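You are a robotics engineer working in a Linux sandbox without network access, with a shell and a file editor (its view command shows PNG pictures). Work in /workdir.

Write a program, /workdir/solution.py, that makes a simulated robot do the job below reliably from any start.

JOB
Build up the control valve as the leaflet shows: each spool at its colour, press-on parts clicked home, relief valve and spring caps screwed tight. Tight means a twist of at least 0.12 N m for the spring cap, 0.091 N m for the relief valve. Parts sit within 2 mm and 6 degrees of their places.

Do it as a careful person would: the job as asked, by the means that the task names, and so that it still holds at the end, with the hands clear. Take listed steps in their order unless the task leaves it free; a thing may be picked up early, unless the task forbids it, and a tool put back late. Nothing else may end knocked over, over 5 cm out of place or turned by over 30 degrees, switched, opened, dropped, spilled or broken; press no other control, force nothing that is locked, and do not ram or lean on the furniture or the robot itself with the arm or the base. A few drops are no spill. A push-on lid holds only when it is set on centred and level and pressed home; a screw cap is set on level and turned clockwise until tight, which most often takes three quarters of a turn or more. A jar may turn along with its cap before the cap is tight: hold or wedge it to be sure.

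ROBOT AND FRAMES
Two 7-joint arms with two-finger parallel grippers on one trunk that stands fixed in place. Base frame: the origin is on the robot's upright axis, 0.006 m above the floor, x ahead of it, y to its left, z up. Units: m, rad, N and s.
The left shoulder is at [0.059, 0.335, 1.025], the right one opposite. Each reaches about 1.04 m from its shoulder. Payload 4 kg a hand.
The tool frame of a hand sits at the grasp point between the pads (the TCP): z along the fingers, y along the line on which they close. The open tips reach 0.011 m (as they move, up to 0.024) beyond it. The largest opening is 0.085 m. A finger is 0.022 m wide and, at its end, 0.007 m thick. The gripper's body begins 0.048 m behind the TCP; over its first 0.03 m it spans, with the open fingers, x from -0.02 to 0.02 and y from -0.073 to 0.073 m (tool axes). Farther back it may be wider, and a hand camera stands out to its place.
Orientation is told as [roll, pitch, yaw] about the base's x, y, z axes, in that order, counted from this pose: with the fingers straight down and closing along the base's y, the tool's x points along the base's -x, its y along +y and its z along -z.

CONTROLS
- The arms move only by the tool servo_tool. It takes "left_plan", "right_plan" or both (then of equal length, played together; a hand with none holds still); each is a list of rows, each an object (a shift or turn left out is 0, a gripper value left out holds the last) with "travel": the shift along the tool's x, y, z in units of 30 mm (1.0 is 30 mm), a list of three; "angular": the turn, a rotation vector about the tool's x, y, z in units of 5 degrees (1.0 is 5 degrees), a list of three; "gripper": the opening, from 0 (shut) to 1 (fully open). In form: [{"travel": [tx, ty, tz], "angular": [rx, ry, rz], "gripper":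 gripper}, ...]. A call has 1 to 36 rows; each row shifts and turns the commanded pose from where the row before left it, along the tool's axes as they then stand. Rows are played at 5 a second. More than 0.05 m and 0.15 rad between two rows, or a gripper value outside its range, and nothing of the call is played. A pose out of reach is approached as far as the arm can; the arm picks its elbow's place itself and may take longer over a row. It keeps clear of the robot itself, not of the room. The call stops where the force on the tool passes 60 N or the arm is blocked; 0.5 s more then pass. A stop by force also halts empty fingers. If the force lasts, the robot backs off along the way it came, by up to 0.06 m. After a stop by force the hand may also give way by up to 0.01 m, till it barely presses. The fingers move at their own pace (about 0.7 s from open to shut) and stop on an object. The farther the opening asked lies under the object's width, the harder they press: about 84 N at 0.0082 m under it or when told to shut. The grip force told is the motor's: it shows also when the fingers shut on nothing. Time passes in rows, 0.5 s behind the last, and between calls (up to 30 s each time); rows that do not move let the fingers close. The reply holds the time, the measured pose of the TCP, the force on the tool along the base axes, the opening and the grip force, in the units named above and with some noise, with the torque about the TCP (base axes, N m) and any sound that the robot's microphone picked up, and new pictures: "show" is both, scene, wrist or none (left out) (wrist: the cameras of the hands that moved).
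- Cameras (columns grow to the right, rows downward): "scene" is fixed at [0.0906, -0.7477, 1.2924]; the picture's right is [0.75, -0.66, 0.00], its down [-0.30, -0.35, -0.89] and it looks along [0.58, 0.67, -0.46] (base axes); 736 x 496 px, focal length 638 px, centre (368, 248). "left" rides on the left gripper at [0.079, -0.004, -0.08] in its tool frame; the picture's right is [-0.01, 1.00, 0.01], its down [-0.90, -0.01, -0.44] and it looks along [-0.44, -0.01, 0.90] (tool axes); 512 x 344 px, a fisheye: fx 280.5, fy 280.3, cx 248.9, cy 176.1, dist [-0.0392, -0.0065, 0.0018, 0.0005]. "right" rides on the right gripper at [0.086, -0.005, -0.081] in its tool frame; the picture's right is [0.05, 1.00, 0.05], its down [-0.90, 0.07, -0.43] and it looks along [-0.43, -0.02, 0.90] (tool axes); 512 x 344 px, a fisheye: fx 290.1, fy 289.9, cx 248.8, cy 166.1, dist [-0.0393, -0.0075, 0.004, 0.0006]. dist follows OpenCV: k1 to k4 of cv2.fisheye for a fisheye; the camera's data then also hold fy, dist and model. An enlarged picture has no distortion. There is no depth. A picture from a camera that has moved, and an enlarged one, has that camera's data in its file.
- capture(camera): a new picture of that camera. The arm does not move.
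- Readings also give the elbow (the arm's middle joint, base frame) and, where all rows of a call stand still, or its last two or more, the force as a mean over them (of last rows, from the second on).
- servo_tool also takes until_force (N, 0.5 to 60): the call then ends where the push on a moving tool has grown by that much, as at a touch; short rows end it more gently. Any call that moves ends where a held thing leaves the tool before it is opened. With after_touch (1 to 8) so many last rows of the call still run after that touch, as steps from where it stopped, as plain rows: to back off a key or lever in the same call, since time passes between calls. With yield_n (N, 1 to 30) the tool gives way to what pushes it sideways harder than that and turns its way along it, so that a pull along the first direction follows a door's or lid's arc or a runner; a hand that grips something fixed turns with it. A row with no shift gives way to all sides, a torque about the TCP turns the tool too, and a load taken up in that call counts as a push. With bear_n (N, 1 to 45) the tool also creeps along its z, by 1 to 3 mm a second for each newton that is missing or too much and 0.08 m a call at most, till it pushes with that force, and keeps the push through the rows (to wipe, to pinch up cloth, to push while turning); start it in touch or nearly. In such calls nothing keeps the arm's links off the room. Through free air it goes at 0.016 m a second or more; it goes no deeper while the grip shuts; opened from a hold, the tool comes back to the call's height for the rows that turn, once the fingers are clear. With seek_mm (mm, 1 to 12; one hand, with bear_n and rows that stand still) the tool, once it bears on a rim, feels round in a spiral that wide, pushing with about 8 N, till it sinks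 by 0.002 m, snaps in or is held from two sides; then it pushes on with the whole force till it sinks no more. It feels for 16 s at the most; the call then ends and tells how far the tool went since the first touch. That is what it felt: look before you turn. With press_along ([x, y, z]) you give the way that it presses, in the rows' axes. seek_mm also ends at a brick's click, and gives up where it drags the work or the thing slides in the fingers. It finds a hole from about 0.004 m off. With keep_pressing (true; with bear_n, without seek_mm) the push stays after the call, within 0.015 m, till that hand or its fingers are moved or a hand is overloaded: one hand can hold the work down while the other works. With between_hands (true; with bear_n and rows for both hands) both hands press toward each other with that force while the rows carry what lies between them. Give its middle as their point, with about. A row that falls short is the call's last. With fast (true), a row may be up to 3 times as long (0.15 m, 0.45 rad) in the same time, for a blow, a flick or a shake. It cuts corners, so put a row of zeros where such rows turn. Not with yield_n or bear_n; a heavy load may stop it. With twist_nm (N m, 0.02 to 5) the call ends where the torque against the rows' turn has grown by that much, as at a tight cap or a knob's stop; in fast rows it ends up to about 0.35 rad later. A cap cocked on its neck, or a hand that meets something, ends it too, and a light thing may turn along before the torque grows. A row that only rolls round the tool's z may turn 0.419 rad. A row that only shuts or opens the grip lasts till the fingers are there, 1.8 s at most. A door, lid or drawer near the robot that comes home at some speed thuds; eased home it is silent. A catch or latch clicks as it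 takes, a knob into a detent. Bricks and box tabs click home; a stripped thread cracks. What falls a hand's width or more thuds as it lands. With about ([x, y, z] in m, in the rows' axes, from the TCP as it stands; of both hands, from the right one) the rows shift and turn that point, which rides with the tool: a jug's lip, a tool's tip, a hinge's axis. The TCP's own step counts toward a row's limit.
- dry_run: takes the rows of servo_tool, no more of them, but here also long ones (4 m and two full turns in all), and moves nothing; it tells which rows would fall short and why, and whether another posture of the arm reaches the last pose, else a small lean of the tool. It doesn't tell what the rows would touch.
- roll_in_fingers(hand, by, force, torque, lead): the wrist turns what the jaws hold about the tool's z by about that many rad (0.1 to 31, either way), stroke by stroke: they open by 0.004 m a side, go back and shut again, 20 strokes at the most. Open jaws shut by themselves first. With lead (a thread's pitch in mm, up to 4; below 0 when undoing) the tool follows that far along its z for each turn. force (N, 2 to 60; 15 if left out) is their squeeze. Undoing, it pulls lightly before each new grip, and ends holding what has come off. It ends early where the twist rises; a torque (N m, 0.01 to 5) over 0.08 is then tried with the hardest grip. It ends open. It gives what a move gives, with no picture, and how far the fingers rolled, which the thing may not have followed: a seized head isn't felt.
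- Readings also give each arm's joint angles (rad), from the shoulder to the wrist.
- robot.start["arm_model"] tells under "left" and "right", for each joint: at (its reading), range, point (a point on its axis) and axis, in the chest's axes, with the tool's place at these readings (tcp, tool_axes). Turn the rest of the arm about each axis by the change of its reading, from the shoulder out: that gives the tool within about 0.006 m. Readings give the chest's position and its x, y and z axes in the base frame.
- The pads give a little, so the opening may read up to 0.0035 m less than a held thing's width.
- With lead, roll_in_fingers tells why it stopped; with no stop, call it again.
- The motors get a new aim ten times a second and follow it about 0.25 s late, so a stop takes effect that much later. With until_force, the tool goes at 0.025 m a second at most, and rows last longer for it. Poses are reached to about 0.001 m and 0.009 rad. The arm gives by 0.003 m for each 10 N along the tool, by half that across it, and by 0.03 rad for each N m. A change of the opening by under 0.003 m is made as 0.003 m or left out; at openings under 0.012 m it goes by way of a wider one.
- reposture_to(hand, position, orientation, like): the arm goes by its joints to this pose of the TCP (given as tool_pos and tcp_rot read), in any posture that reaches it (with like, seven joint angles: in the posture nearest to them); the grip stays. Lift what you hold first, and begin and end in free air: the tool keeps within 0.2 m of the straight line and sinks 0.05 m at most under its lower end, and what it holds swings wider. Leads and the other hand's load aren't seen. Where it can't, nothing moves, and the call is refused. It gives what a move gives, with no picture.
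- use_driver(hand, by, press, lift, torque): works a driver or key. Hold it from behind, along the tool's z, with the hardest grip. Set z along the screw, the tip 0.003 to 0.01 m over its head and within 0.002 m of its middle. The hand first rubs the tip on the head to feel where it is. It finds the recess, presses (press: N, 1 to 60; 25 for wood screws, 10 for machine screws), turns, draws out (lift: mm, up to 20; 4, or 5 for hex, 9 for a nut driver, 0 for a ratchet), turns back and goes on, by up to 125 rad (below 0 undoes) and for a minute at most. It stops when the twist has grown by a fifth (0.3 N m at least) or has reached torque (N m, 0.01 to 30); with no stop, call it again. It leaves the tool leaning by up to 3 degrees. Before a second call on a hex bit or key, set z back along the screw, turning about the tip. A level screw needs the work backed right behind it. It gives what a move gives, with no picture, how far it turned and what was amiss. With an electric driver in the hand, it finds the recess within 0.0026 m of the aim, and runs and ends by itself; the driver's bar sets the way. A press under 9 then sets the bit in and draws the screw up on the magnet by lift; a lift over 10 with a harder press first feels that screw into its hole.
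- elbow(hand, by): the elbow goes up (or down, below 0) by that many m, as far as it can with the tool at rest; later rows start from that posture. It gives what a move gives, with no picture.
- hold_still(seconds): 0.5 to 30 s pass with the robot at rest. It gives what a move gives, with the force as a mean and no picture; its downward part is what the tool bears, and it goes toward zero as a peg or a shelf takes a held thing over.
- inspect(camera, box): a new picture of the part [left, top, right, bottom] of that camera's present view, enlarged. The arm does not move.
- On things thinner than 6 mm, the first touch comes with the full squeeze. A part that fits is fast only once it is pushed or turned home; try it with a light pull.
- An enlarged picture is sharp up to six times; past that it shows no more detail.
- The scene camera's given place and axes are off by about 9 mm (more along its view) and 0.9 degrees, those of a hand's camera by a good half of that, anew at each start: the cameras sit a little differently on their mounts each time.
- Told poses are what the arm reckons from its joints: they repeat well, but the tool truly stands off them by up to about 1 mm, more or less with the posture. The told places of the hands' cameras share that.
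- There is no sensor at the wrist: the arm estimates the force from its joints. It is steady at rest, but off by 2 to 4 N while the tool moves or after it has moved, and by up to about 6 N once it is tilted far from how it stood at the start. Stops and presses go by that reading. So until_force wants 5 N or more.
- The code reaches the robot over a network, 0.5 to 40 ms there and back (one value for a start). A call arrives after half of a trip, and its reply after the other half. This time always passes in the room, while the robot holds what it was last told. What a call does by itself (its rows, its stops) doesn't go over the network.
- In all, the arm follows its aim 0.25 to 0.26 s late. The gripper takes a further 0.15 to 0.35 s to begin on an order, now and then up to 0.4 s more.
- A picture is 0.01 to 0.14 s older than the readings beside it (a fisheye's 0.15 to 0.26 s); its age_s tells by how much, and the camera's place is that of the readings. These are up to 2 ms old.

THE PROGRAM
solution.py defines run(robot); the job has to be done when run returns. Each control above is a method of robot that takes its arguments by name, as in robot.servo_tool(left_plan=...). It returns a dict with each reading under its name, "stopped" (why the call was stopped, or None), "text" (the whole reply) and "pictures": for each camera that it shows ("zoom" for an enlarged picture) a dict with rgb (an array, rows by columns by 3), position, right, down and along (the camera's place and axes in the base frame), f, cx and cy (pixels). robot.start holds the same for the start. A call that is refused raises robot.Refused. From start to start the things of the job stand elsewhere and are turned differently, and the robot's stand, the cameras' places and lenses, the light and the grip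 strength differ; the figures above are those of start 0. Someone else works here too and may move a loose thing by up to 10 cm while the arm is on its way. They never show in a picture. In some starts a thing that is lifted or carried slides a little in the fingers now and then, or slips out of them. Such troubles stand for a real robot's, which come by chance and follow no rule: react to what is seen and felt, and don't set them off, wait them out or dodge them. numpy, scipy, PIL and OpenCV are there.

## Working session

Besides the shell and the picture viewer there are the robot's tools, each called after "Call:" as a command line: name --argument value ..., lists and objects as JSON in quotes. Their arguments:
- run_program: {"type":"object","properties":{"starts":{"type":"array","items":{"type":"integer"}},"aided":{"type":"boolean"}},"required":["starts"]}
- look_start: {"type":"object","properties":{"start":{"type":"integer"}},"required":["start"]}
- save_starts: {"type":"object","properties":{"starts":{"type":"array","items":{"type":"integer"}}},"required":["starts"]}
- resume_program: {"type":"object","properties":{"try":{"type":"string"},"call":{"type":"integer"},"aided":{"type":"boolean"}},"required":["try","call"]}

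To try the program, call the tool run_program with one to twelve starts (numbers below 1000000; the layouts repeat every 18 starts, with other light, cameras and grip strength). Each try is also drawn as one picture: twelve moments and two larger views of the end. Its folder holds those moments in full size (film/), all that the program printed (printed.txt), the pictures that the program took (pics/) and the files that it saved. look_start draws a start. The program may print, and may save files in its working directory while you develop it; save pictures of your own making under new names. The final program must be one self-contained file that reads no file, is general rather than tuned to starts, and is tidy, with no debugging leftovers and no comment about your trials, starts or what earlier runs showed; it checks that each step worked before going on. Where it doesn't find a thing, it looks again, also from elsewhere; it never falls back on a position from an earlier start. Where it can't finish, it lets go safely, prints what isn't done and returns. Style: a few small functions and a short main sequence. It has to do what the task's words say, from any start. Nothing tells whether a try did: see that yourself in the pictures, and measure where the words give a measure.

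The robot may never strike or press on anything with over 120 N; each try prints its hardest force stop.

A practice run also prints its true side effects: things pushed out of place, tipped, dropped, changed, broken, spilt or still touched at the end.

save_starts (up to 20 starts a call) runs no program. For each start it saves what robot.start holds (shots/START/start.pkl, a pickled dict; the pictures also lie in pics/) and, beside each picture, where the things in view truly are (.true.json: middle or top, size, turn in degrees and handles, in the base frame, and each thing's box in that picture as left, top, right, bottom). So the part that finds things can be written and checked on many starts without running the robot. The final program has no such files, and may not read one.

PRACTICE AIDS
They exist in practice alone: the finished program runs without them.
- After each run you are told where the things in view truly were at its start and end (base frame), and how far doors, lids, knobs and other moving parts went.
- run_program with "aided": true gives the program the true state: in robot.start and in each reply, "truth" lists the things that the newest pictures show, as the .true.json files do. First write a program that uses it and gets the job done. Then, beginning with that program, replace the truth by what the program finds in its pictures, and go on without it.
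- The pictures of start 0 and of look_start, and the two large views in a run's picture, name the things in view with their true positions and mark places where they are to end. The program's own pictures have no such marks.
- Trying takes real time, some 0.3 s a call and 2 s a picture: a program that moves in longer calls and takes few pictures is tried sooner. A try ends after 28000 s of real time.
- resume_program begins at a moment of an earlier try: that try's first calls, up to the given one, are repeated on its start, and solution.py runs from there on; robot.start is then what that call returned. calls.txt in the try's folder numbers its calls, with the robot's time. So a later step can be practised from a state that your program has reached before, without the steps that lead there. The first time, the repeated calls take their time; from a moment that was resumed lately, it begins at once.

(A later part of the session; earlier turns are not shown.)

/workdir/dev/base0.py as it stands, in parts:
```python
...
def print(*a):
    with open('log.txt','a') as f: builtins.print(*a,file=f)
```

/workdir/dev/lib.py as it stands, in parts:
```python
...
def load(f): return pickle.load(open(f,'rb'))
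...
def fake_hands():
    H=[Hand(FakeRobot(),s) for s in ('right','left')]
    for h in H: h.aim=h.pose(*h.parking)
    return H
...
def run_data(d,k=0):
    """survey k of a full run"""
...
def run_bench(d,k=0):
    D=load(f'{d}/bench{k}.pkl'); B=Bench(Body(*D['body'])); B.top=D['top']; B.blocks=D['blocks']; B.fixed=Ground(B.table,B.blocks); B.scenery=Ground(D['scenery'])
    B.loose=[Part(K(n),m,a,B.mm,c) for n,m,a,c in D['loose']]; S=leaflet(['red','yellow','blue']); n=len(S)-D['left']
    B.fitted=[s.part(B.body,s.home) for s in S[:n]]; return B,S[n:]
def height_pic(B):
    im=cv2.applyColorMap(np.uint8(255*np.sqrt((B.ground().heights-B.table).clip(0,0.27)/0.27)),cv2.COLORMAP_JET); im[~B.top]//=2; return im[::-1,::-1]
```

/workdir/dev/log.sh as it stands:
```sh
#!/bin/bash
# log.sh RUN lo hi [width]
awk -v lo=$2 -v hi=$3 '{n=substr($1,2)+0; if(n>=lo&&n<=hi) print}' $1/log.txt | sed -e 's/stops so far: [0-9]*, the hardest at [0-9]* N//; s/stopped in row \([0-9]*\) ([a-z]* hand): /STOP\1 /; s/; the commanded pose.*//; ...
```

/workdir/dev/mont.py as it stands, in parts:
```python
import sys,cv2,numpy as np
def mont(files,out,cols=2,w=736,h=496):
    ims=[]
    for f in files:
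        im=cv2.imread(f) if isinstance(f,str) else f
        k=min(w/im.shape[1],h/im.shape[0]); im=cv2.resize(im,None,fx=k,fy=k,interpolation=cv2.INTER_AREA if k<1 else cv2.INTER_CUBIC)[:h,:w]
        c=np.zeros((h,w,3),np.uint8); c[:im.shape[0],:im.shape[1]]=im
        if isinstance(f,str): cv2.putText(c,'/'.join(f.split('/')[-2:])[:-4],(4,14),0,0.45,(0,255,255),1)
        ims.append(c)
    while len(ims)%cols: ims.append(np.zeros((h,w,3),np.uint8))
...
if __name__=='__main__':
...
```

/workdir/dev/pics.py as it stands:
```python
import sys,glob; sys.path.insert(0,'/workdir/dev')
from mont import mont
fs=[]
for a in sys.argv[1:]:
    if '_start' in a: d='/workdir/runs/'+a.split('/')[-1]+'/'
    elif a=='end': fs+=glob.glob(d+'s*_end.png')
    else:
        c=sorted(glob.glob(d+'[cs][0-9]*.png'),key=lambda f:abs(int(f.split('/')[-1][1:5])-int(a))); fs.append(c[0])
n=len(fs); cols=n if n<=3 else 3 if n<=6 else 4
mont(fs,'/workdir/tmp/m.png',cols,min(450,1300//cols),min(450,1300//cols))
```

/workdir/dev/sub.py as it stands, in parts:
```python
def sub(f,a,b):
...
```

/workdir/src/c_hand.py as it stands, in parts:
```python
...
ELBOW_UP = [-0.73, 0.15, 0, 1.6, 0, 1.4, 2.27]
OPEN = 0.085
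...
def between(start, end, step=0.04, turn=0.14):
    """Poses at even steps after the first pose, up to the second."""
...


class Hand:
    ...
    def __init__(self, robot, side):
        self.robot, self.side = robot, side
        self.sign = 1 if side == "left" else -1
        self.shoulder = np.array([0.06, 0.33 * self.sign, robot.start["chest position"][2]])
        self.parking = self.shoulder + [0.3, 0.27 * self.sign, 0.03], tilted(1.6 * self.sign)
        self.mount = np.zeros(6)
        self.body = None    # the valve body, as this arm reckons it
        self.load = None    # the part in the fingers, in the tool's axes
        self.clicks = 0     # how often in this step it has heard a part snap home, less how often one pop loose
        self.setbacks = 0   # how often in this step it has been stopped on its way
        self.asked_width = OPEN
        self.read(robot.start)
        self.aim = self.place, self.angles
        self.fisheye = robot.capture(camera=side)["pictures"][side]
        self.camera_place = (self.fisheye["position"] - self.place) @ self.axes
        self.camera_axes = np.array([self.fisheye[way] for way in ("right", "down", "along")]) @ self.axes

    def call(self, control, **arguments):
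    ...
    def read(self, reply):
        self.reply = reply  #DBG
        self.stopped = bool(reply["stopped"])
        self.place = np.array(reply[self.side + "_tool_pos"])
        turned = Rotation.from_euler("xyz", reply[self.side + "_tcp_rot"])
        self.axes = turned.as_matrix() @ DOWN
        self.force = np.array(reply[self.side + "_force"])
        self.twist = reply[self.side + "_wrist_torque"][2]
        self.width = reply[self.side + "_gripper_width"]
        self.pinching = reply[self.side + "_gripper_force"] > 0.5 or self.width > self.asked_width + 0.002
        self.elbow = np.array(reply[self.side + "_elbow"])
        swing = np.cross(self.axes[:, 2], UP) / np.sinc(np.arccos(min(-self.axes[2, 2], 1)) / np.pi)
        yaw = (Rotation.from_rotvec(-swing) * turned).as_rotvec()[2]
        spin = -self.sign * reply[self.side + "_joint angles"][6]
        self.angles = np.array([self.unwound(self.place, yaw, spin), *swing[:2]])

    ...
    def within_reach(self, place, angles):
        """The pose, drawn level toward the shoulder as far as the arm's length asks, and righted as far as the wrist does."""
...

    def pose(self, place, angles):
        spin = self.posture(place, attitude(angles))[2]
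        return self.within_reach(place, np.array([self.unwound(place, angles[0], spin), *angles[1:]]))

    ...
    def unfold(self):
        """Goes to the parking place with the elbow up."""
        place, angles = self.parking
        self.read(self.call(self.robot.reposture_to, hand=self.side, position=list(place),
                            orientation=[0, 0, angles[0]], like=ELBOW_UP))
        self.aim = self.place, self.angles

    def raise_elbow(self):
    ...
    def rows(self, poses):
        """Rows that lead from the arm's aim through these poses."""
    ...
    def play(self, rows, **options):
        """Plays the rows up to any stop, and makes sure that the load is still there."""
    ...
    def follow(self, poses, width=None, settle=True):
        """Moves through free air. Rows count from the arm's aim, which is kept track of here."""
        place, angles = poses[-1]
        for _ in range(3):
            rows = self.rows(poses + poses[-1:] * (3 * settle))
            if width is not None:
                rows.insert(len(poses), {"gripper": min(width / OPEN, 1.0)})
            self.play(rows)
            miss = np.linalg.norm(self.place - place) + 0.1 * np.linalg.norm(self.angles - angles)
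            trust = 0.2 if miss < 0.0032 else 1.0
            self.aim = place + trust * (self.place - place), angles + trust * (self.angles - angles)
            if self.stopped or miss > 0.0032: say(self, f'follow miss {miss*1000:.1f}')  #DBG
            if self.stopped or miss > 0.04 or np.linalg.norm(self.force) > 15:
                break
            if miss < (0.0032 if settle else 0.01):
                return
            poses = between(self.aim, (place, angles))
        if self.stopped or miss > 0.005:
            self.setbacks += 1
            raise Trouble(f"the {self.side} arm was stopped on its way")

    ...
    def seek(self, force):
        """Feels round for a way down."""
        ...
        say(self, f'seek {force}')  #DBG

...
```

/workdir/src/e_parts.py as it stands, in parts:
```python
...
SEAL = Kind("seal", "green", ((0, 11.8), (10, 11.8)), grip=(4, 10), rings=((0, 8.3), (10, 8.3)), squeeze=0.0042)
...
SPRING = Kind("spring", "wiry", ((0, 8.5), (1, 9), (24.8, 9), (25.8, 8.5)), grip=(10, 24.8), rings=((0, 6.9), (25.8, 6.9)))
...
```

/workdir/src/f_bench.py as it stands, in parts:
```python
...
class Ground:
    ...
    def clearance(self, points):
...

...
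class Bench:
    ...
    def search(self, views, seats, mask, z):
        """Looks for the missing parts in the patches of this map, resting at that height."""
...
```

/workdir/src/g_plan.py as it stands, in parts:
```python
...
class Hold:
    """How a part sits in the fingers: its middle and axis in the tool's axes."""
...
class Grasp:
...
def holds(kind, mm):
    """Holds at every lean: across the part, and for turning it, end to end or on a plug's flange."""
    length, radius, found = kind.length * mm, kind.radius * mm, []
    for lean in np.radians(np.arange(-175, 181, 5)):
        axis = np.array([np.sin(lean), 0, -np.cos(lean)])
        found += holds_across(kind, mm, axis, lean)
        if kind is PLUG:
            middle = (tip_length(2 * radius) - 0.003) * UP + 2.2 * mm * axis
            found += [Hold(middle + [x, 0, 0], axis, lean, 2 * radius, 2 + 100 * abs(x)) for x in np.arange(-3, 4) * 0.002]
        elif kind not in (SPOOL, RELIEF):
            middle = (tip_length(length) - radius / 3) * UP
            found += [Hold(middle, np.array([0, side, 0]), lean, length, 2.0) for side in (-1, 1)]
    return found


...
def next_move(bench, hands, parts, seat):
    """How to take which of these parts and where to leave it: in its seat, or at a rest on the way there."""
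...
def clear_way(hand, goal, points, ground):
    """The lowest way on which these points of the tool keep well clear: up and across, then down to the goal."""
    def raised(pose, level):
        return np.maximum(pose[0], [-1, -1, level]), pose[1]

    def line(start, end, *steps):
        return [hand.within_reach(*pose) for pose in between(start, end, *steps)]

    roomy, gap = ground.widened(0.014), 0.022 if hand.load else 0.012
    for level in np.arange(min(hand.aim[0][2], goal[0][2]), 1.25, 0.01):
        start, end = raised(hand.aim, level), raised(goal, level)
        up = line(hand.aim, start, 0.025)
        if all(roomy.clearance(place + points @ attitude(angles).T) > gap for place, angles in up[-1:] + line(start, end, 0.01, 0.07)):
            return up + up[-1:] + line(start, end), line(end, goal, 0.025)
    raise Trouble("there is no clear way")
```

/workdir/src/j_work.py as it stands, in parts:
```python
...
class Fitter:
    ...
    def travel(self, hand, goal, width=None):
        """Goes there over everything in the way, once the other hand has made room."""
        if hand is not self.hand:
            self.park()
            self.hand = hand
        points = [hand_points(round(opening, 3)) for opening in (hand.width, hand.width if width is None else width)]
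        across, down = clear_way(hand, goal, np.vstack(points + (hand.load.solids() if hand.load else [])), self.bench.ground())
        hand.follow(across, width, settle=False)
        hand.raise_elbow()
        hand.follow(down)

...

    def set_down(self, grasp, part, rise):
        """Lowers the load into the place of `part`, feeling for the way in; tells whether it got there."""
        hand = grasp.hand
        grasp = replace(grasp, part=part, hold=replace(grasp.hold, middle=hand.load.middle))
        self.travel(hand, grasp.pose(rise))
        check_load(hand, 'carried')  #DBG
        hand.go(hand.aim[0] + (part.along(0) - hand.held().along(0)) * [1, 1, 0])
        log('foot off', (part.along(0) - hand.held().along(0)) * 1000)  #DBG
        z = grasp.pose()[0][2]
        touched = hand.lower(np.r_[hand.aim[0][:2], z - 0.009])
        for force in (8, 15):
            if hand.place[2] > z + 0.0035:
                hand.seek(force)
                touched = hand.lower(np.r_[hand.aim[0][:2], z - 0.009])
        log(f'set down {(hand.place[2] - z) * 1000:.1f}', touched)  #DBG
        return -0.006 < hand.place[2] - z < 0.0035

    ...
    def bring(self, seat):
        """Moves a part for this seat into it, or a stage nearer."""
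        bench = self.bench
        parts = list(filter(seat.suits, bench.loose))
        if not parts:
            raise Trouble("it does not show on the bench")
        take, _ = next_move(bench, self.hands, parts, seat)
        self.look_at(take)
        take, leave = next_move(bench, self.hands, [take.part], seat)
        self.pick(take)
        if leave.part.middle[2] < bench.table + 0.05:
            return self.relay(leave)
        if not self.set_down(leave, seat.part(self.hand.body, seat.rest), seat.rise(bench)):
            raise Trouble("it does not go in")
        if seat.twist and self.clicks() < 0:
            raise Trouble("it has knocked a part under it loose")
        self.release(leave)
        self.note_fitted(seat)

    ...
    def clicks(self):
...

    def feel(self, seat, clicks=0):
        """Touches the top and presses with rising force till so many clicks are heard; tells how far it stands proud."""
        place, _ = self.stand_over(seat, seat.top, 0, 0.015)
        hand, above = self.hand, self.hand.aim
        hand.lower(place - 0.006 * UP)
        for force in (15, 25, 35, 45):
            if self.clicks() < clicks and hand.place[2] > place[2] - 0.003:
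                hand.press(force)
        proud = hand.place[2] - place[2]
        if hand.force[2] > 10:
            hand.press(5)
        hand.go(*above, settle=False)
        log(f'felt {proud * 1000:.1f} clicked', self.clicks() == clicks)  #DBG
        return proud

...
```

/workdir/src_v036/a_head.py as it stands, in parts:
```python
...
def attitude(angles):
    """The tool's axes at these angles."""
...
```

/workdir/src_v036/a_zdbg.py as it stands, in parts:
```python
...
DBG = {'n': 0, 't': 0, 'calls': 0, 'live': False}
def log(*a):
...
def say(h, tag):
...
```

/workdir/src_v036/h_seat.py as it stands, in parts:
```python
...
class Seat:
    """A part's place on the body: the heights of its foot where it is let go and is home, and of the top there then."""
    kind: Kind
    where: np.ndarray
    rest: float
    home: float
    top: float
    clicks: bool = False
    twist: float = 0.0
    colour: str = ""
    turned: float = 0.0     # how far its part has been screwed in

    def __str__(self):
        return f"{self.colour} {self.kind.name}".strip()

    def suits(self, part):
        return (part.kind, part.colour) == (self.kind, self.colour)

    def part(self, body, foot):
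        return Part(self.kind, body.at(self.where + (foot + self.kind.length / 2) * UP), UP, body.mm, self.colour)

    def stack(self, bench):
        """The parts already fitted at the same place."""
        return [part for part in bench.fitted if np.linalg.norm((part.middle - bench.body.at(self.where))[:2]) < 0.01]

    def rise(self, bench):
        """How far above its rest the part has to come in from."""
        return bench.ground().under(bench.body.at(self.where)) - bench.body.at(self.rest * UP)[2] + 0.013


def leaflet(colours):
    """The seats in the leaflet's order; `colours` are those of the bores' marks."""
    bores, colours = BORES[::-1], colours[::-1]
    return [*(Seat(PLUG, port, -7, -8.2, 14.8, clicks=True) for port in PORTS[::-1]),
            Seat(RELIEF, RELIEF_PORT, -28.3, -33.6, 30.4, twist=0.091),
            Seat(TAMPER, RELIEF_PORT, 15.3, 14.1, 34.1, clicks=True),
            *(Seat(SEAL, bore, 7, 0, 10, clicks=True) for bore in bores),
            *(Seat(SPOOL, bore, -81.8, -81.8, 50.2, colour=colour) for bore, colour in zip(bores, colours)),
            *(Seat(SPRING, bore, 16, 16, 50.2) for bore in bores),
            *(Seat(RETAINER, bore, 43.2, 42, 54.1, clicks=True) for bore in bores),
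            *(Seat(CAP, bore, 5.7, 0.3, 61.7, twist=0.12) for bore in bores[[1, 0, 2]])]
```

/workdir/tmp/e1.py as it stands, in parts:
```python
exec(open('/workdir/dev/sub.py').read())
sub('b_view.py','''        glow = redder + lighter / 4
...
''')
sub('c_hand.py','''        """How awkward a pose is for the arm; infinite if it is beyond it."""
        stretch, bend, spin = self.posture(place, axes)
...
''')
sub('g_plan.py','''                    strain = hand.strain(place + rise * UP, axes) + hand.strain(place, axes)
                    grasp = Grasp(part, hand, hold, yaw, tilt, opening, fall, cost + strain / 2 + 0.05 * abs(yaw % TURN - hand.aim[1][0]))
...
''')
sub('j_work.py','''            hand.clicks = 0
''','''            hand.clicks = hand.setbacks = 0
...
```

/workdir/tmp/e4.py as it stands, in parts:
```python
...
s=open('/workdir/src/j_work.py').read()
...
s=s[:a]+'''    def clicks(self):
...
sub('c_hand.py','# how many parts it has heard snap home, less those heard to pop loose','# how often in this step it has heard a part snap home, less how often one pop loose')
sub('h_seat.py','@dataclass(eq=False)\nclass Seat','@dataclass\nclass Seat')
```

View /workdir/tmp/m.png

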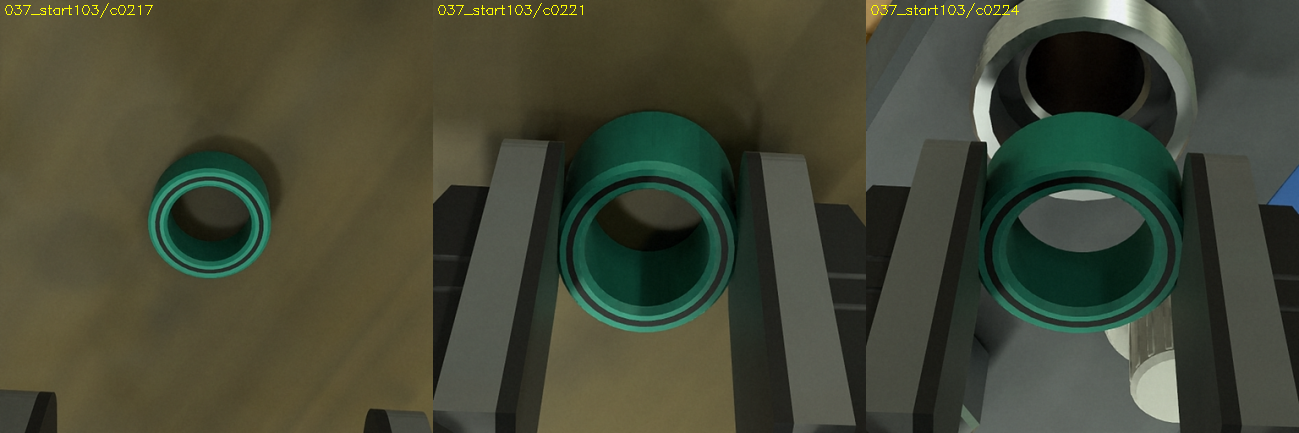

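```bash
cd /workdir && cat > tmp/t53.py <<'E'
import re,glob,collections,numpy as np
np.set_printoptions(precision=1,suppress=True,linewidth=200)
D=collections.defaultdict(list)
for f in sorted(glob.glob('runs/03[0-9]*/log.txt')):
    cur=None
    for l in open(f):
        m=re.match(r'#(\d+) (\d+)s (.*)',l)
        if not m: continue
        n,t,x=m.groups()
        if x.startswith('====='): kind=x[6:].replace('red ','').replace('blue ','').replace('yellow ',''); cur=dict(kind=kind,run=f[5:-8],zs=[],F=[],sd=None,snap=None)
        elif cur is None: continue
        elif x.startswith('set down'): cur['sd']=float(x.split()[2]); cur['n']=n; cur['zs']=[]; cur['xy']=last
        elif x.startswith(('[lower','[press')):
            p=np.array(re.search(r'p=\[(.*?)\]',x).group(1).split(),float); last=p
            if x.startswith('[lower'): cur['zs']=[]; cur['F']=[]
            if not x.startswith('[press 5]'):
                cur['zs'].append(p[2]); cur['F'].append(0 if x.startswith('[lower') else int(x[7:9]))
        elif x.startswith('felt') and cur['sd'] is not None:
            z=(np.array(cur['zs'])-cur['zs'][-1])*1000+float(x.split()[1]); D[cur['kind']].append((cur['sd'],z,cur['F'][-1],cur['run'],cur['n'])); cur=None
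for k,v in D.items():
    if k in('spring cap','relief valve','spring','spool'): continue
    print(k,len(v),'set down',np.percentile([a[0] for a in v],[0,5,25,50,75,95,99,100]),'\n  touch',np.percentile([a[1][0] for a in v],[0,5,25,50,75,95,99,100]),'\n  after15',np.percentile([a[1][1] for a in v if len(a[1])>1],[0,5,25,50,75,95,99,100]),collections.Counter(a[2] for a in v))
    for a in sorted(v,key=lambda a:-a[1][0])[:6]+sorted(v,key=lambda a:-a[0])[:5]: print('   ',a)
E
python3 tmp/t53.py; grep -h 'passed its limit' runs/0[23]*/log.txt | cut -c1-330; grep -l 'passed its limit' runs/0[23]*/log.txt
```

```text
port plug 72 set down [-1.1 -0.8  0.   0.3  0.7  1.4  2.3  3.2] 
  touch [-0.1  0.2  1.3  1.4  1.6  1.7  1.8  1.9] 
  after15 [-0.3 -0.1  0.9  1.1  1.2  1.4  1.4  1.5] Counter({25: 26, 35: 23, 0: 13, 15: 10})
    (0.2, array([1.9, 1.5, 1.4, 0.1]), 35, '036_start58', '67')
    (1.9, array([1.7, 1.3, 0.1]), 25, '032_start75', '97')
    (0.4, array([1.7, 1.4, 0.4]), 25, '032_start71', '85')
    (0.6, array([1.7, 1.4, 1.2, 0.1]), 35, '036_start58', '88')
    (1.2, array([1.7, 1.3, 0. ]), 25, '036_start55', '66')
    (0.7, array([ 1.7,  1.4,  1.1, -0.1]), 35, '037_start105', '91')
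    (3.2, array([ 1.6,  1.2, -0.3]), 25, '035_start75', '103')
    (2.0, array([1.6, 1.1, 0.2]), 25, '035_start72', '126')
    (1.9, array([1.7, 1.3, 0.1]), 25, '032_start75', '97')
    (1.6, array([1.6, 1.3, 0.3]), 25, '037_start111', '67')
    (1.2, array([1.7, 1.3, 0. ]), 25, '036_start55', '66')
tamper cap 31 set down [-0.9 -0.7 -0.1  0.3  0.6  1.1  1.2  1.2] 
  touch [0.  0.6 1.1 1.2 1.4 1.6 1.9 2. ] 
  after15 [-0.3  0.   0.6  0.8  0.9  1.1  1.5  1.7] Counter({25: 14, 35: 12, 0: 3, 15: 2})
    (0.5, array([2. , 1.7, 1.3, 0.2]), 35, '033_start71', '168')
    (-0.2, array([ 1.6,  0.9, -0.4]), 25, '037_start103', '162')
    (0.9, array([ 1.5,  1. , -0.2]), 25, '032_start75', '273')
    (0.4, array([ 1.5,  1.1,  0.8, -0.4]), 35, '035_start72', '204')
    (0.8, array([ 1.5,  1.1,  0.7, -0.4]), 35, '037_start102', '151')
    (0.6, array([ 1.5,  1. , -0.4]), 25, '032_start59', '154')
    (1.2, array([1.1]), 0, '036_start54', '197')
    (1.2, array([ 1.4,  1. ,  0.9, -0.3]), 35, '036_start58', '200')
    (1.0, array([ 1. ,  0.5,  0.4, -0.6]), 35, '037_start100', '162')
    (0.9, array([ 1.5,  1. , -0.2]), 25, '032_start75', '273')
    (0.8, array([ 1.5,  1.1,  0.7, -0.4]), 35, '037_start102', '151')
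seal 93 set down [-4.2 -3.7 -2.9 -2.4 -1.9  0.1  1.8  2.2] 
  touch [-0.1  0.2  1.1  1.3  1.4  1.6  6.8 10.5] 
  after15 [-0.5 -0.2  0.7  0.9  1.1  1.2  2.7  8.7] Counter({25: 34, 35: 31, 15: 16, 0: 11, 45: 1})
    (1.8, array([10.5,  8.7,  8.3,  8. ,  7.9]), 45, '037_start103', '226')
    (-2.8, array([ 6.5, -0.1]), 15, '037_start101', '178')
    (-3.6, array([ 6.2, -0.2]), 15, '033_start62', '325')
    (-2.2, array([6.1, 0.1]), 15, '037_start106', '182')
    (-3.4, array([1.6, 1.3, 0.9, 0.1]), 35, '032_start59', '211')
    (-2.2, array([1.6, 1. , 0. ]), 25, '032_start59', '173')
    (2.2, array([ 1.6,  1.3, -0.2]), 25, '036_start56', '317')
    (1.8, array([10.5,  8.7,  8.3,  8. ,  7.9]), 45, '037_start103', '226')
    (1.3, array([ 1.2,  0.8,  0.7, -0.1]), 35, '037_start108', '236')
    (0.6, array([ 1.5,  1.2, -0.1]), 25, '036_start55', '263')
    (0.4, array([1.5, 0.8, 0. ]), 25, '032_start75', '292')
retainer 87 set down [-1.5 -1.2 -0.2  0.4  0.8  1.7  2.   2.3] 
  touch [-0.2  0.   0.9  1.4  1.6  1.7  1.8  1.8] 
  after15 [-0.4 -0.1  0.5  1.1  1.2  1.5  1.5  1.5] Counter({35: 30, 0: 21, 25: 20, 15: 16})
    (0.8, array([1.8, 1.4, 1.2, 0.5]), 35, '032_start71', '367')
    (0.8, array([1.8, 1.1, 0.2]), 25, '037_start111', '330')
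    (0.9, array([1.8, 0.1]), 15, '037_start106', '399')
    (0.6, array([1.7, 1.5, 1.3, 0.3]), 35, '032_start59', '313')
    (0.5, array([1.7, 1.5, 1. , 0.1]), 35, '032_start59', '334')
    (1.0, array([1.7, 1.5, 0.1]), 25, '037_start111', '371')
    (2.3, array([1.7, 1.3, 0.4]), 25, '032_start75', '504')
    (2.0, array([ 1.5,  0.9, -0.5]), 25, '037_start104', '349')
    (1.8, array([ 1.6,  1.1,  0.7, -0.3]), 35, '032_start86', '505')
    (1.8, array([1.5, 0.1]), 15, '037_start106', '418')
    (1.7, array([1.4, 1.1, 0.4]), 25, '036_start56', '463')
#328 601s [HEARD] r p=[ 0.6202 -0.1229  0.8758] a=[ 2.614 -0.006 -0.014] F=[-1.5 -0.8  2. ] Tz=-0.19 w=0.0 gf=34.0 heard: snap stops so far: 1, the hardest at 60 N stopped in row 6 (right hand): the force on the tool passed its limit at 60 N (the readings are from after the stop); the commanded pose is now the measured one
#328 601s [press 35 None] r p=[ 0.6202 -0.1229  0.8758] a=[ 2.614 -0.006 -0.014] F=[-1.5 -0.8  2. ] Tz=-0.19 w=0.0 gf=34.0 heard: snap stops so far: 1, the hardest at 60 N stopped in row 6 (right hand): the force on the tool passed its limit at 60 N (the readings are from after the stop); the commanded pose is now the measured o
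#337 723s [press 45] r p=[ 0.5578 -0.0546  0.8835] a=[ 4.683  0.013 -0.033] F=[-4.6  1.8  0.7] Tz=0.1 w=0.0 gf=64.8 heard: snap stops so far: 1, the hardest at 182 N stopped in row 8 (right hand): the force on the tool passed its limit at 182 N (the readings are from after the stop); the commanded pose is now the measured one
runs/026_start15/log.txt
runs/037_start103/log.txt
```

```bash
cd /workdir && dev/log.sh runs/037_start104 425 451 420 | grep -v '^#[0-9]* [0-9]*s \(identify\|slot\|rack\|wring\)' | head -40; python3 dev/pics.py 037_start104 445 end
```

```text
#426 925s TIGHT after 19.5
#427 928s elbow 0.202 right [-0.297, 1.051, -1.412, 1.286, 1.028, 1.58, 1.011]
#428 930s [RAISED 0.063 [-0.1625 0.3503 0.34 ] [0.04, 0.674, -0.407, 1.306, 0.265, 1.215, 1.501]] r p=[0.5821 -0.188 0.9382] a=[5.103 0. -0. ] F=[1.4 -0.5 -0.4] Tz=0.0 w=0.0 gf=61.1 right hand out of reach, approached as far as the arm can: row 1
#430 933s [lower 0.9110] r p=[0.5819 -0.1884 0.9166] a=[5.103 0. -0. ] F=[-0.4 -1.7 0.2] Tz=0.13 w=0.0 gf=65.6 STOP5 force
#431 934s felt -0.4 clicked True
#431 934s ===== spring cap
#431 934s MOVE spring cap right cost 6.2 lean -35 hc 0.0 | [0.755 -0.539 0.751] ax [-0.7 0.7 0. ] yaw 2.31 tilt 55 c 3.1 fall 0 open 16 | [0.583 -0.244 0.869] ax [0. 0. 1.] yaw 4.97 tilt -35 c 3.1 fall 0 open 16
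#432 945s elbow -0.046 right [-0.023, 0.869, 0.367, 1.049, -0.099, 0.956, -0.553]
#434 947s seen [1. -0.125 0. ] [-0.6763 0.7366 0. ] None
#434 947s MOVE spring cap right cost 6.1 lean -35 hc 0.0 | [0.756 -0.539 0.751] ax [-0.7 0.7 0. ] yaw 2.31 tilt 55 c 3.0 fall 0 open 16 | [0.583 -0.244 0.869] ax [0. 0. 1.] yaw 1.83 tilt -35 c 3.1 fall 0 open 16
#435 954s elbow -0.190 right [0.513, 1.199, 0.92, 1.649, -0.147, -0.045, -0.99]
#436 958s [RAISED -0.059 [0.8215 -0.3395 0.0756] [0.175, 1.007, 0.3, 1.637, -1.299, -0.483, 0.504]] r p=[0.7407 -0.5213 0.8049] a=[2.314 -0.71 -0.649] F=[-2.8 1.8 1.4] Tz=-0.11 w=0.0517 gf=0.0 right hand out of reach, approached as far as the arm can: row 1
#438 962s [lower 0.7598] r p=[0.7402 -0.5212 0.7592] a=[2.314 -0.71 -0.649] F=[-0.5 1.9 -0.7] Tz=-0.03 w=0.0517 gf=0.0
#439 964s [gripped 0.0352 off [0.1483 0. -0.8 ]] r p=[0.7403 -0.521 0.7601] a=[2.314 -0.71 -0.649] F=[-1.1 1.6 0.2] Tz=-0.04 w=0.0352 gf=59.7
#440 964s gripped in hand [0.2464 -0.2841 0.3524] 0.38 w 0.0352 None [0.7564 -0.5386 0.7522]
#441 969s elbow 0.162 right [-0.614, 1.002, -1.126, 1.164, -2.883, -1.41, 1.552]
#442 971s [RAISED 0.138 [0.1769 0.0501 -0.0644] [-0.565, 0.927, -0.939, 1.164, -3.04, -1.393, 1.663]] r p=[0.5856 -0.2514 0.9697] a=[1.838 0.586 0.161] F=[2.8 -1. -1.8] Tz=0.18 w=0.0352 gf=58.6 right hand out of reach, approached as far as the arm can: row 1
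#444 972s carried in hand [0.1076 -0.4825 -0.0749] 0.42 w 0.0352 None [0.5834 -0.2437 0.9276]
#445 973s foot off [-0.0849 -0.0085 -58.8014]
#446 977s [lower 0.8836] r p=[0.5853 -0.2525 0.8917] a=[1.833 0.589 0.156] F=[2.2 -3.2 0.5] Tz=0.26 w=0.0352 gf=59.6 STOP14 force
#446 977s set down -0.9 True
#449 984s [follow miss 169.8] r p=[0.5815 -0.2458 0.9511] a=[4.056 0.251 0.06 ] F=[1.8 -0.4 -1. ] Tz=0.06 w=0.0511 gf=0.1 right hand out of reach, approached as far as the arm can: row 1 (row 1: joint 6, 7 at its end (1 is at the shoulder); short by 0.001 m and 0.122 rad)
#449 984s TROUBLE spring cap the right arm was stopped on its way
#450 985s [follow miss 486.0] r p=[0.574 -0.2538 0.9542] a=[4.065 0.247 0.053] F=[2. -0.7 -0.3] Tz=-0.03 w=0.0511 gf=0.1 right hand out of reach, approached as far as the arm can: row 3 (row 3: joint 6, 7 at its end (1 is at the shoulder); short by 0.028 m and 0.052 rad)
#450 985s TROUBLE spring cap the right arm was stopped on its way
#451 986s [follow miss 475.6] r p=[0.5683 -0.261 0.956 ] a=[4.073 0.235 0.051] F=[3.4 -1.5 -1.3] Tz=0.07 w=0.0511 gf=0.1 right hand out of reach, approached as far as the arm can: row 3 (row 3: joint 6, 7 at its end (1 is at the shoulder); short by 0.029 m and 0.052 rad)
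#451 986s TROUBLE spring cap the right arm was stopped on its way
```

View /workdir/tmp/m.png

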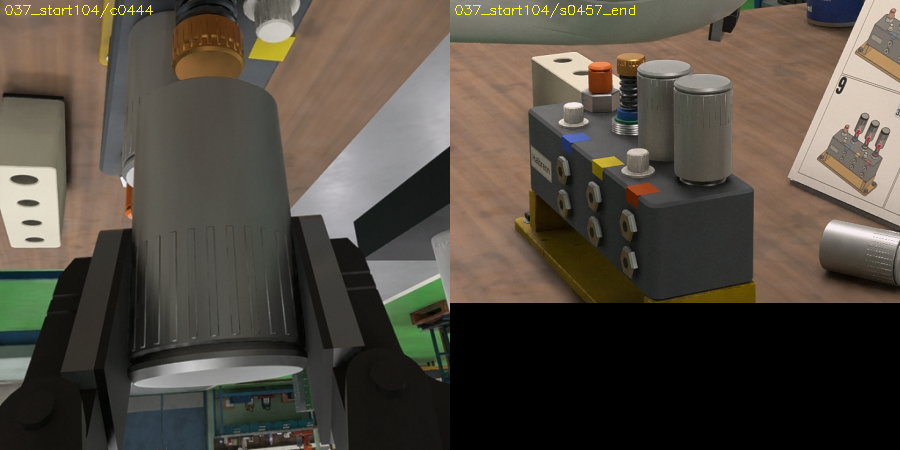

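```bash
cd /workdir && dev/log.sh runs/037_start108 330 360 250 | grep -v '^#[0-9]* [0-9]*s \(identify\|slot\|rack\|wring\)' | head -20; cat > tmp/t54.py <<'E'
exec(open('/workdir/dev/lib.py').read())
d='/workdir/runs/037_start108'
B,S=run_bench(d,1); V,body,parts,D=run_data(d,1)
im=height_pic(B)
a=V[5].rgb[...,::-1]; print(a.shape,im.shape,[(p.kind.name,p.middle,p.axis) for p in B.loose if p.kind is SPRING])
cv2.imwrite('tmp/m.png',np.hstack([cv2.resize(a,(650,437)),cv2.resize(im,(624,437))]))
E
python3 tmp/t54.py
```

```text
#331 747s elbow 0.024 left [-0.091, 1.04, 0.237, 0.84, -0.26, 1.206, 0.552]
#333 748s seen [-1. 1. 0.] [0. 0. 1.] None
#333 748s MOVE spring left cost 0.6 lean 5 hc 0.0 | [0.739 0.438 0.746] ax [0. 0. 1.] yaw 2.88 tilt 5 c 0.2 fall 0 open 16 | [0.661 -0.024 0.858] ax [0. 0. 1.] yaw 2.62 tilt 5 c 0.4 fall 0 open 16
#335 753s [lower 0.7679] l p=[0.7384 0.4389 0.767 ] a=[2.878 -0.02 -0.083] F=[-0.3 -0.2 3.1] Tz=0.2 w=0.0326 gf=0.1
#336 755s [gripped 0.0167 off [-0.6252 0. -0.9585]] l p=[0.7383 0.4389 0.767 ] a=[2.878 -0.02 -0.083] F=[-0.3 -0.1 3.1] Tz=0.2 w=0.0166 gf=30.4
#337 755s gripped in hand [0.2634 -0.4597 0.0234] 0.41 w 0.0166 None [0.739 0.4387 0.7455]
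#338 758s [HEARD] heard: thud left ['left_plan']
#338 758s [SLIP] l p=[0.7153 0.3024 0.9382] a=[2.801 -0.028 -0.089] F=[1.7 -1.2 1.3] Tz=-0.18 w=0.0128 gf=0.0 heard: thud STOP12 the held thing left the tool
#339 759s TROUBLE spring it slipped out of the fingers
#340 763s elbow 0.004 left [-0.63, 0.232, 0.133, 1.566, -0.03, 1.346, 2.309]
#359 806s BENCH [0, 0, 0, 0, 0, 1, 3, 3] [('spring', array([-0.2, 1. , 0. ])), ('spring cap', array([-0.3, -1. , 0. ])), ('spring cap', array([0.7, -0.7, 0. ])), ('spring cap', array([-0.7, 0.7, 0. ]))]
#359 806s TROUBLE spring no hand can take it there
(512, 512, 3) (525, 750, 3) [('spring', array([0.8719, 0.1871, 0.7419]), array([-0.2182,  0.9759,  0.    ]))]
```

View /workdir/tmp/m.png

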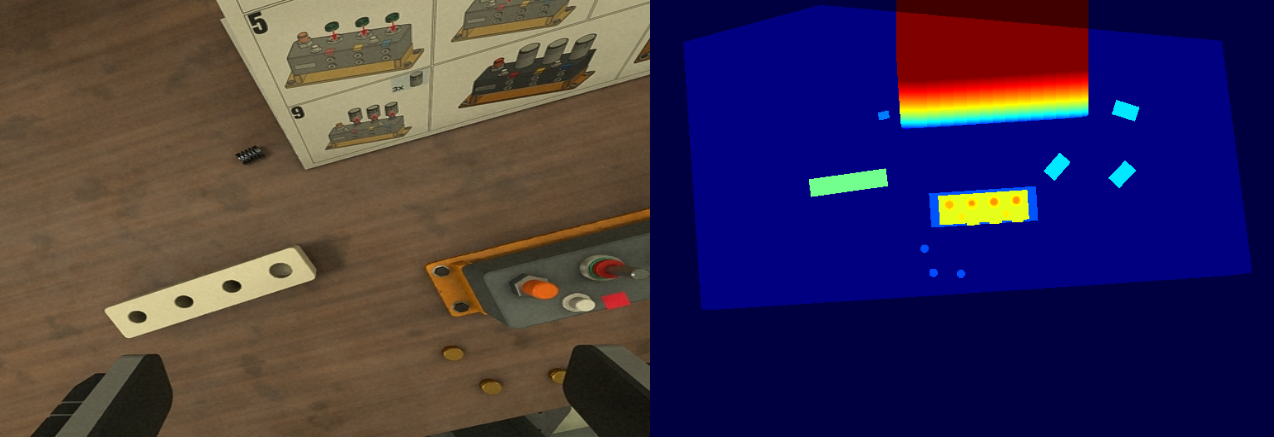

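```bash
cd /workdir && F='^#[0-9]* [0-9]*s \(slot\|rack\|wring\|elbow\)'; dev/log.sh runs/037_start111 378 404 260 | grep -v "$F" | head -30; echo; dev/log.sh runs/037_start107 155 162 200 | grep -v "$F"; dev/log.sh runs/037_start107 183 190 200 | grep MOVE | head -1; echo;  dev/log.sh runs/037_start106 238 270 200 | grep -v "$F" | grep -v identify; python3 dev/pics.py 037_start111 386 389 398 037_start106 242 268 272
```

```text
#378 801s [press 5] r p=[0.6568 -0.0688 0.9348] a=[3.142 0.003 -0.004] F=[0.9 -0.3 4.9] Tz=0.21 w=0.0 gf=61.6
#379 802s felt 0.1 clicked True
#379 802s ===== spring cap
#379 802s MOVE spring cap right cost 0.4 lean 5 hc 0.0 | [0.738 -0.269 0.781] ax [0. 0. 1.] yaw 3.14 tilt 5 c 0.2 fall 0 open 16 | [0.652 -0.127 0.893] ax [0. 0. 1.] yaw 3.67 tilt 5 c 0.2 fall 0 open 16
#382 807s identify [0.7376 -0.2694] 1 | spring cap 1 0.81 | spring cap -1 0.63 | spring cap 0 0.31
#382 807s seen [0.375 -0.25 0. ] [0. 0. 1.] None
#382 807s MOVE spring cap right cost 0.4 lean 5 hc 0.0 | [0.738 -0.27 0.781] ax [0. 0. 1.] yaw 3.14 tilt 5 c 0.2 fall 0 open 16 | [0.652 -0.127 0.893] ax [0. 0. 1.] yaw 3.67 tilt 5 c 0.2 fall 0 open 16
#384 812s [lower 0.8035] r p=[0.7366 -0.2693 0.8036] a=[3.143 0. -0.089] F=[0.4 -1.5 -0.6] Tz=0.41 w=0.0532 gf=0.1
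#385 815s [gripped 0.0373 off [0.0705 0. 0.0947]] r p=[0.7366 -0.2693 0.8037] a=[3.143 0. -0.089] F=[0.4 -1.5 -0.3] Tz=0.4 w=0.0367 gf=56.3
#386 815s gripped in hand [0.4984 -0.2492 0.0445] 0.43 w 0.0367 None [0.738 -0.2693 0.7808]
#389 819s carried in hand [3.5054 -0.8708 0.3075] 0.21 w 0.0372 None [0.6524 -0.1264 0.9553]
#390 821s foot off [0.3792 0.523 -62.5564]
#391 824s [lower 0.9065] r p=[0.6518 -0.1271 0.9308] a=[3.661 0.046 -0.081] F=[2.1 0.1 0.1] Tz=0.16 w=0.0372 gf=57.1 STOP13 force
#392 841s [seek 8] r p=[0.6519 -0.1272 0.9306] a=[3.667 0.049 -0.08 ] F=[3. 2.2 6.7] Tz=0.13 w=0.0372 gf=57.4 went: [0.0, 0.0, -0.0003]
#393 842s [lower 0.9065] r p=[0.6519 -0.1272 0.9306] a=[3.667 0.051 -0.084] F=[1.9 0.6 1.3] Tz=0.17 w=0.0372 gf=57.5 STOP3 force
#394 848s [seek 15] r p=[0.652 -0.127 0.9305] a=[3.665 0.044 -0.072] F=[0.5 0.3 1.3] Tz=0.12 w=0.0372 gf=57.4 went: [0.0001, 0.0001, 0.0] STOP8 it sank and bears again, or is held from two sides
#395 850s [lower 0.9065] r p=[0.652 -0.127 0.9305] a=[3.665 0.044 -0.072] F=[0.7 -0.1 0.5] Tz=0.13 w=0.0372 gf=57.0 STOP3 force
#395 850s set down 15.0 True
#395 850s TROUBLE spring cap it does not go in
#398 854s carried in hand [5.726 1.7577 0.4989] 0.27 w 0.0372 None [0.7381 -0.2693 0.801 ]
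#399 856s foot off [-0.0915 -0.2652 -20.2962]
#400 857s [lower 0.7946] r p=[0.7378 -0.2699 0.816 ] a=[3.143 -0.003 -0.086] F=[1.2 0.4 0.2] Tz=0.23 w=0.0372 gf=57.3 STOP4 force
#401 874s [seek 8] r p=[0.7369 -0.2715 0.8159] a=[3.124 -0.002 -0.091] F=[1.5 -2.8 8.4] Tz=0.16 w=0.0372 gf=57.4 went: [-0.0007, -0.0017, -0.0003]
#402 875s [lower 0.7946] r p=[0.7361 -0.2706 0.8158] a=[3.14 -0. -0.091] F=[0.7 1.1 1.5] Tz=0.13 w=0.0372 gf=57.1 STOP3 force
#403 892s [seek 15] r p=[0.7351 -0.2703 0.8157] a=[3.122 -0.004 -0.096] F=[0.4 -2.8 7.4] Tz=0.14 w=0.0372 gf=56.9 went: [-0.0009, -0.0009, 0.0]
#404 894s [lower 0.7946] r p=[0.7342 -0.2695 0.8155] a=[3.14 -0. -0.096] F=[1.7 -0.7 0.3] Tz=0.18 w=0.0372 gf=57.3 STOP3 force
#404 894s set down 11.9 True

#155 355s identify [0.3713 0.0624] 1 | tamper cap 1 0.78 | tamper cap -1 0.62 | tamper cap 0 0.55
#155 355s seen [1.375 -1.25 0. ] [0. 0. 1.] None
#155 355s MOVE tamper cap left cost 0.2 lean 0 hc 0.0 | [0.373 0.061 0.748] ax [0. 0. 1.] yaw 1.57 tilt 0 c 0.1 fall 0 open 16 | [0.544 0.066 0.874] ax [0. 0. 1.] yaw 1.57 tilt 0 c 0.1 fall 0 open 16
#156 361s [follow miss 5.1] r p=[0.3582 -0.5981 1.0583] a=[4.683 -0.006 -0.007] F=[-0.4 -1.3 1. ] Tz=-0.08 w=0.0348 gf=0.0
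#160 371s [lower 0.7675] l p=[0.3741 0.0618 0.7667] a=[1.574 0.005 -0.002] F=[-0.3 -0.7 -1.2] Tz=-0.1 w=0.0348 gf=0.0
#161 373s [gripped 0.0188 off [0.7657 0. -0.8526]] l p=[0.374 0.0617 0.7666] a=[1.574 0.003 -0.002] F=[-0.2 -0.8 -1.2] Tz=-0.1 w=0.0148 gf=0.2
#162 374s TROUBLE tamper cap the fingers did not close on it
#185 434s MOVE tamper cap left cost 0.3 lean 0 hc 0.0 | [0.42 0.051 0.748] ax [0. 0. 1.] yaw 0.52 tilt 0 c 0.2 fall 0 open 16 | [0.544 0.066 0.874] ax [0. 0. 1.] yaw 1.57 tilt 0 c 0.1 fall 0 open 16

#238 526s BENCH [0, 0, 0, 1, 3, 3, 3, 3] [('spring cap', array([-0.8, -0.6, 0. ])), ('spring cap', array([0.9, -0.5, 0. ])), ('spring cap', array([0.8, -0.6, 0. ]))]
#238 526s MOVE seal right cost 1.1 lean -5 hc 0.0 | [0.684 -0.214 0.746] ax [0. 0. 1.] yaw 3.14 tilt -5 c 0.9 fall 0 open 16 | [0.635 -0.082 0.854] ax [0. 0. 1.] yaw 4.97 tilt -5 c 0.2 fall 0 open 16
#239 540s [follow miss 5.5] r p=[0.6832 -0.2131 0.8765] a=[3.148 -0.008 0.091] F=[-0.7 -1.6 -0.2] Tz=-0.01 w=0.0388 gf=0.0
#241 541s seen [1.5 -0.125 0. ] [0. 0. 1.] None
#241 541s MOVE seal right cost 1.1 lean -5 hc 0.0 | [0.686 -0.215 0.746] ax [0. 0. 1.] yaw 3.14 tilt -5 c 0.8 fall 0 open 16 | [0.635 -0.082 0.854] ax [0. 0. 1.] yaw 2.36 tilt -5 c 0.3 fall 0 open 16
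#243 547s [lower 0.7699] r p=[0.6877 -0.2145 0.7696] a=[3.138 0.002 0.089] F=[-0.1 -0.6 -1. ] Tz=0.27 w=0.0388 gf=0.1
#244 548s [gripped 0.0227 off [-0.3448 0. -0.2585]] r p=[0.6877 -0.2146 0.7695] a=[3.138 0.002 0.089] F=[0. -1.2 -0.6] Tz=0.24 w=0.0188 gf=0.0
#245 549s TROUBLE seal the fingers did not close on it
#265 597s BENCH [0, 0, 0, 1, 3, 3, 3, 3] [('spring cap', array([-0.8, -0.6, 0. ])), ('spring cap', array([0.9, -0.5, 0. ])), ('spring cap', array([0.8, -0.6, 0. ]))]
#265 597s NOTE move aside seal True
#266 612s [follow miss 3.8] r p=[0.7486 -0.2204 0.8406] a=[3.666 0.043 -0.074] F=[-1.2 -0.9 -0.2] Tz=0.21 w=0.0384 gf=0.0
#268 614s seen [1.375 0.375 0. ] [0. 0. 1.] None
#270 618s [lower 0.7699] r p=[0.753 -0.2213 0.7689] a=[3.666 0.043 -0.074] F=[-0.1 -1.9 1.3] Tz=0.22 w=0.0384 gf=0.4
```

View /workdir/tmp/m.png

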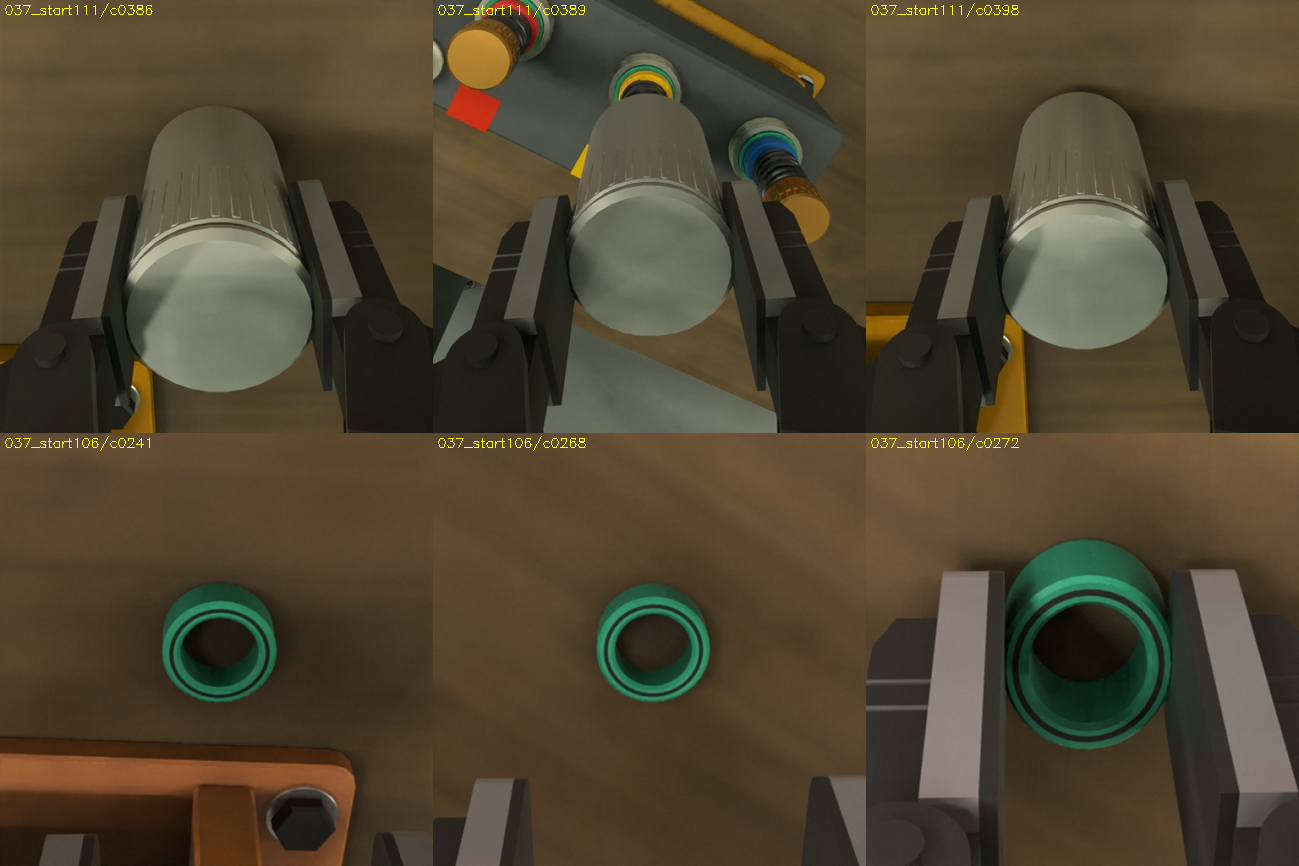

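```bash
cd /workdir && cat > tmp/e2.py <<'E'
exec(open('/workdir/dev/sub.py').read())
# seal caught on its rim
sub('h_seat.py','''    colour: str = ""
    turned''','''    colour: str = ""
    snag: float = 3.5       # how far above its rest a part may be caught on the rim
    turned''')
sub('h_seat.py','Seat(SEAL, bore, 7, 0, 10, clicks=True)','Seat(SEAL, bore, 7, 0, 10, clicks=True, snag=0.3)')
sub('j_work.py','def set_down(self, grasp, part, rise):','def set_down(self, grasp, part, rise, snag=Seat.snag):')
sub('j_work.py','''            if hand.place[2] > z + 0.0035:
''','''            if hand.place[2] > z + snag * part.mm:
''')
sub('j_work.py','seat.rest), seat.rise(bench)):','seat.rest), seat.rise(bench), seat.snag):')
sub('j_work.py','''        """Touches the top and presses with rising force till so many clicks are heard; tells how far it stands proud."""
''','''        """Touches the top and presses till so many clicks are heard; tells how far it then stands proud.

        A part that still has far to go is only coaxed, since the hand would strike hard if it gave way.
        """
''')
sub('j_work.py','''        for force in (15, 25, 35, 45):
            if self.clicks() < clicks and hand.place[2] > place[2] - 0.003:
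''','''        if self.clicks() < clicks and hand.place[2] > place[2] + 0.0024:
            hand.seek(14)
        for force in (15, 25, 35, 41):
            if self.clicks() < clicks and abs(hand.place[2] - place[2]) < 0.0024:
''')
# tangled arm
sub('c_hand.py','''        self.elbow = np.array(reply[self.side + "_elbow"])
''','''        self.elbow = np.array(reply[self.side + "_elbow"])
        self.tangled |= reply[self.side + "_joint angles"][5] < 0
''')
sub('c_hand.py','''        self.asked_width = OPEN
''','''        self.tangled = False    # whether it has been stopped, or its wrist has flipped, since it was last unfolded
        self.asked_width = OPEN
''')
sub('c_hand.py','''            self.setbacks += 1
''','''            self.setbacks, self.tangled = self.setbacks + 1, True
''')
sub('c_hand.py','''        """Goes to the parking place with the elbow up."""
        place, angles = self.parking
        self.read(self.call(self.robot.reposture_to, hand=self.side, position=list(place),
                            orientation=[0, 0, angles[0]], like=ELBOW_UP))
        self.aim = self.place, self.angles
''','''        """Rises clear of the bench and goes by the joints to the parking place, with the elbow up."""
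        place, angles = self.parking
        if self.place[2] < 1.02:
            self.play(self.rows(self.line(self.aim, (np.r_[self.aim[0][:2], 1.1], self.aim[1]), 0.025)))
            say(self, 'NOTE untangle'); log('NOTE untangle')  #DBG
        self.read(self.call(self.robot.reposture_to, hand=self.side, position=list(place),
                            orientation=[0, 0, angles[0]], like=ELBOW_UP))
        self.aim, self.tangled = (self.place, self.angles), False
''')
sub('c_hand.py','''    def pose(self, place, angles):''','''    def line(self, start, end, *steps):
        return [self.within_reach(*pose) for pose in between(start, end, *steps)]

    def pose(self, place, angles):''')
sub('g_plan.py','''    def line(start, end, *steps):
        return [hand.within_reach(*pose) for pose in between(start, end, *steps)]

''','')
sub('g_plan.py','''        up = line(hand.aim, start, 0.025)
        if all(roomy.clearance(place + points @ attitude(angles).T) > gap for place, angles in up[-1:] + line(start, end, 0.01, 0.07)):
            return up + up[-1:] + line(start, end), line(end, goal, 0.025)
''','''        up = hand.line(hand.aim, start, 0.025)
        if all(roomy.clearance(place + points @ attitude(angles).T) > gap
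               for place, angles in up[-1:] + hand.line(start, end, 0.01, 0.07)):
            return up + up[-1:] + hand.line(start, end), hand.line(end, goal, 0.025)
''')
sub('j_work.py','''            self.hand = hand
        points =''','''            self.hand = hand
        if hand.tangled:
            hand.unfold()
        points =''')
# end-to-end holds near a corner of the pads
sub('g_plan.py','''            found += [Hold(middle, np.array([0, side, 0]), lean, length, 2.0) for side in (-1, 1)]
''','''            found += [Hold(middle + [x, 0, 0], np.array([0, side, 0]), lean, length, 2 + 100 * abs(x))
                      for side in (-1, 1) for x in (-0.007, 0, 0.007)]
''')
E
python3 tmp/e2.py && cat > tmp/t55.py <<'E'
exec(open('/workdir/dev/lib.py').read())
H=fake_hands()
B,S=run_bench('/workdir/runs/037_start108',1)
t=time.time()
try: next_move(B,H,[p for p in B.loose if p.kind is SPRING],S[0])
except Trouble as e: print(e)
print(time.time()-t)
E
python3 tmp/t55.py; python3 - <<'E'
import pickle,glob
z=[(pickle.load(open(f,'rb'))) for f in glob.glob('/workdir/shots/*/start.pkl')]
print(min(min(s['left_tool_pos'][2],s['right_tool_pos'][2]) for s in z))
E
```

```text
no hand can take it there
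7.7771525382995605
1.016
```

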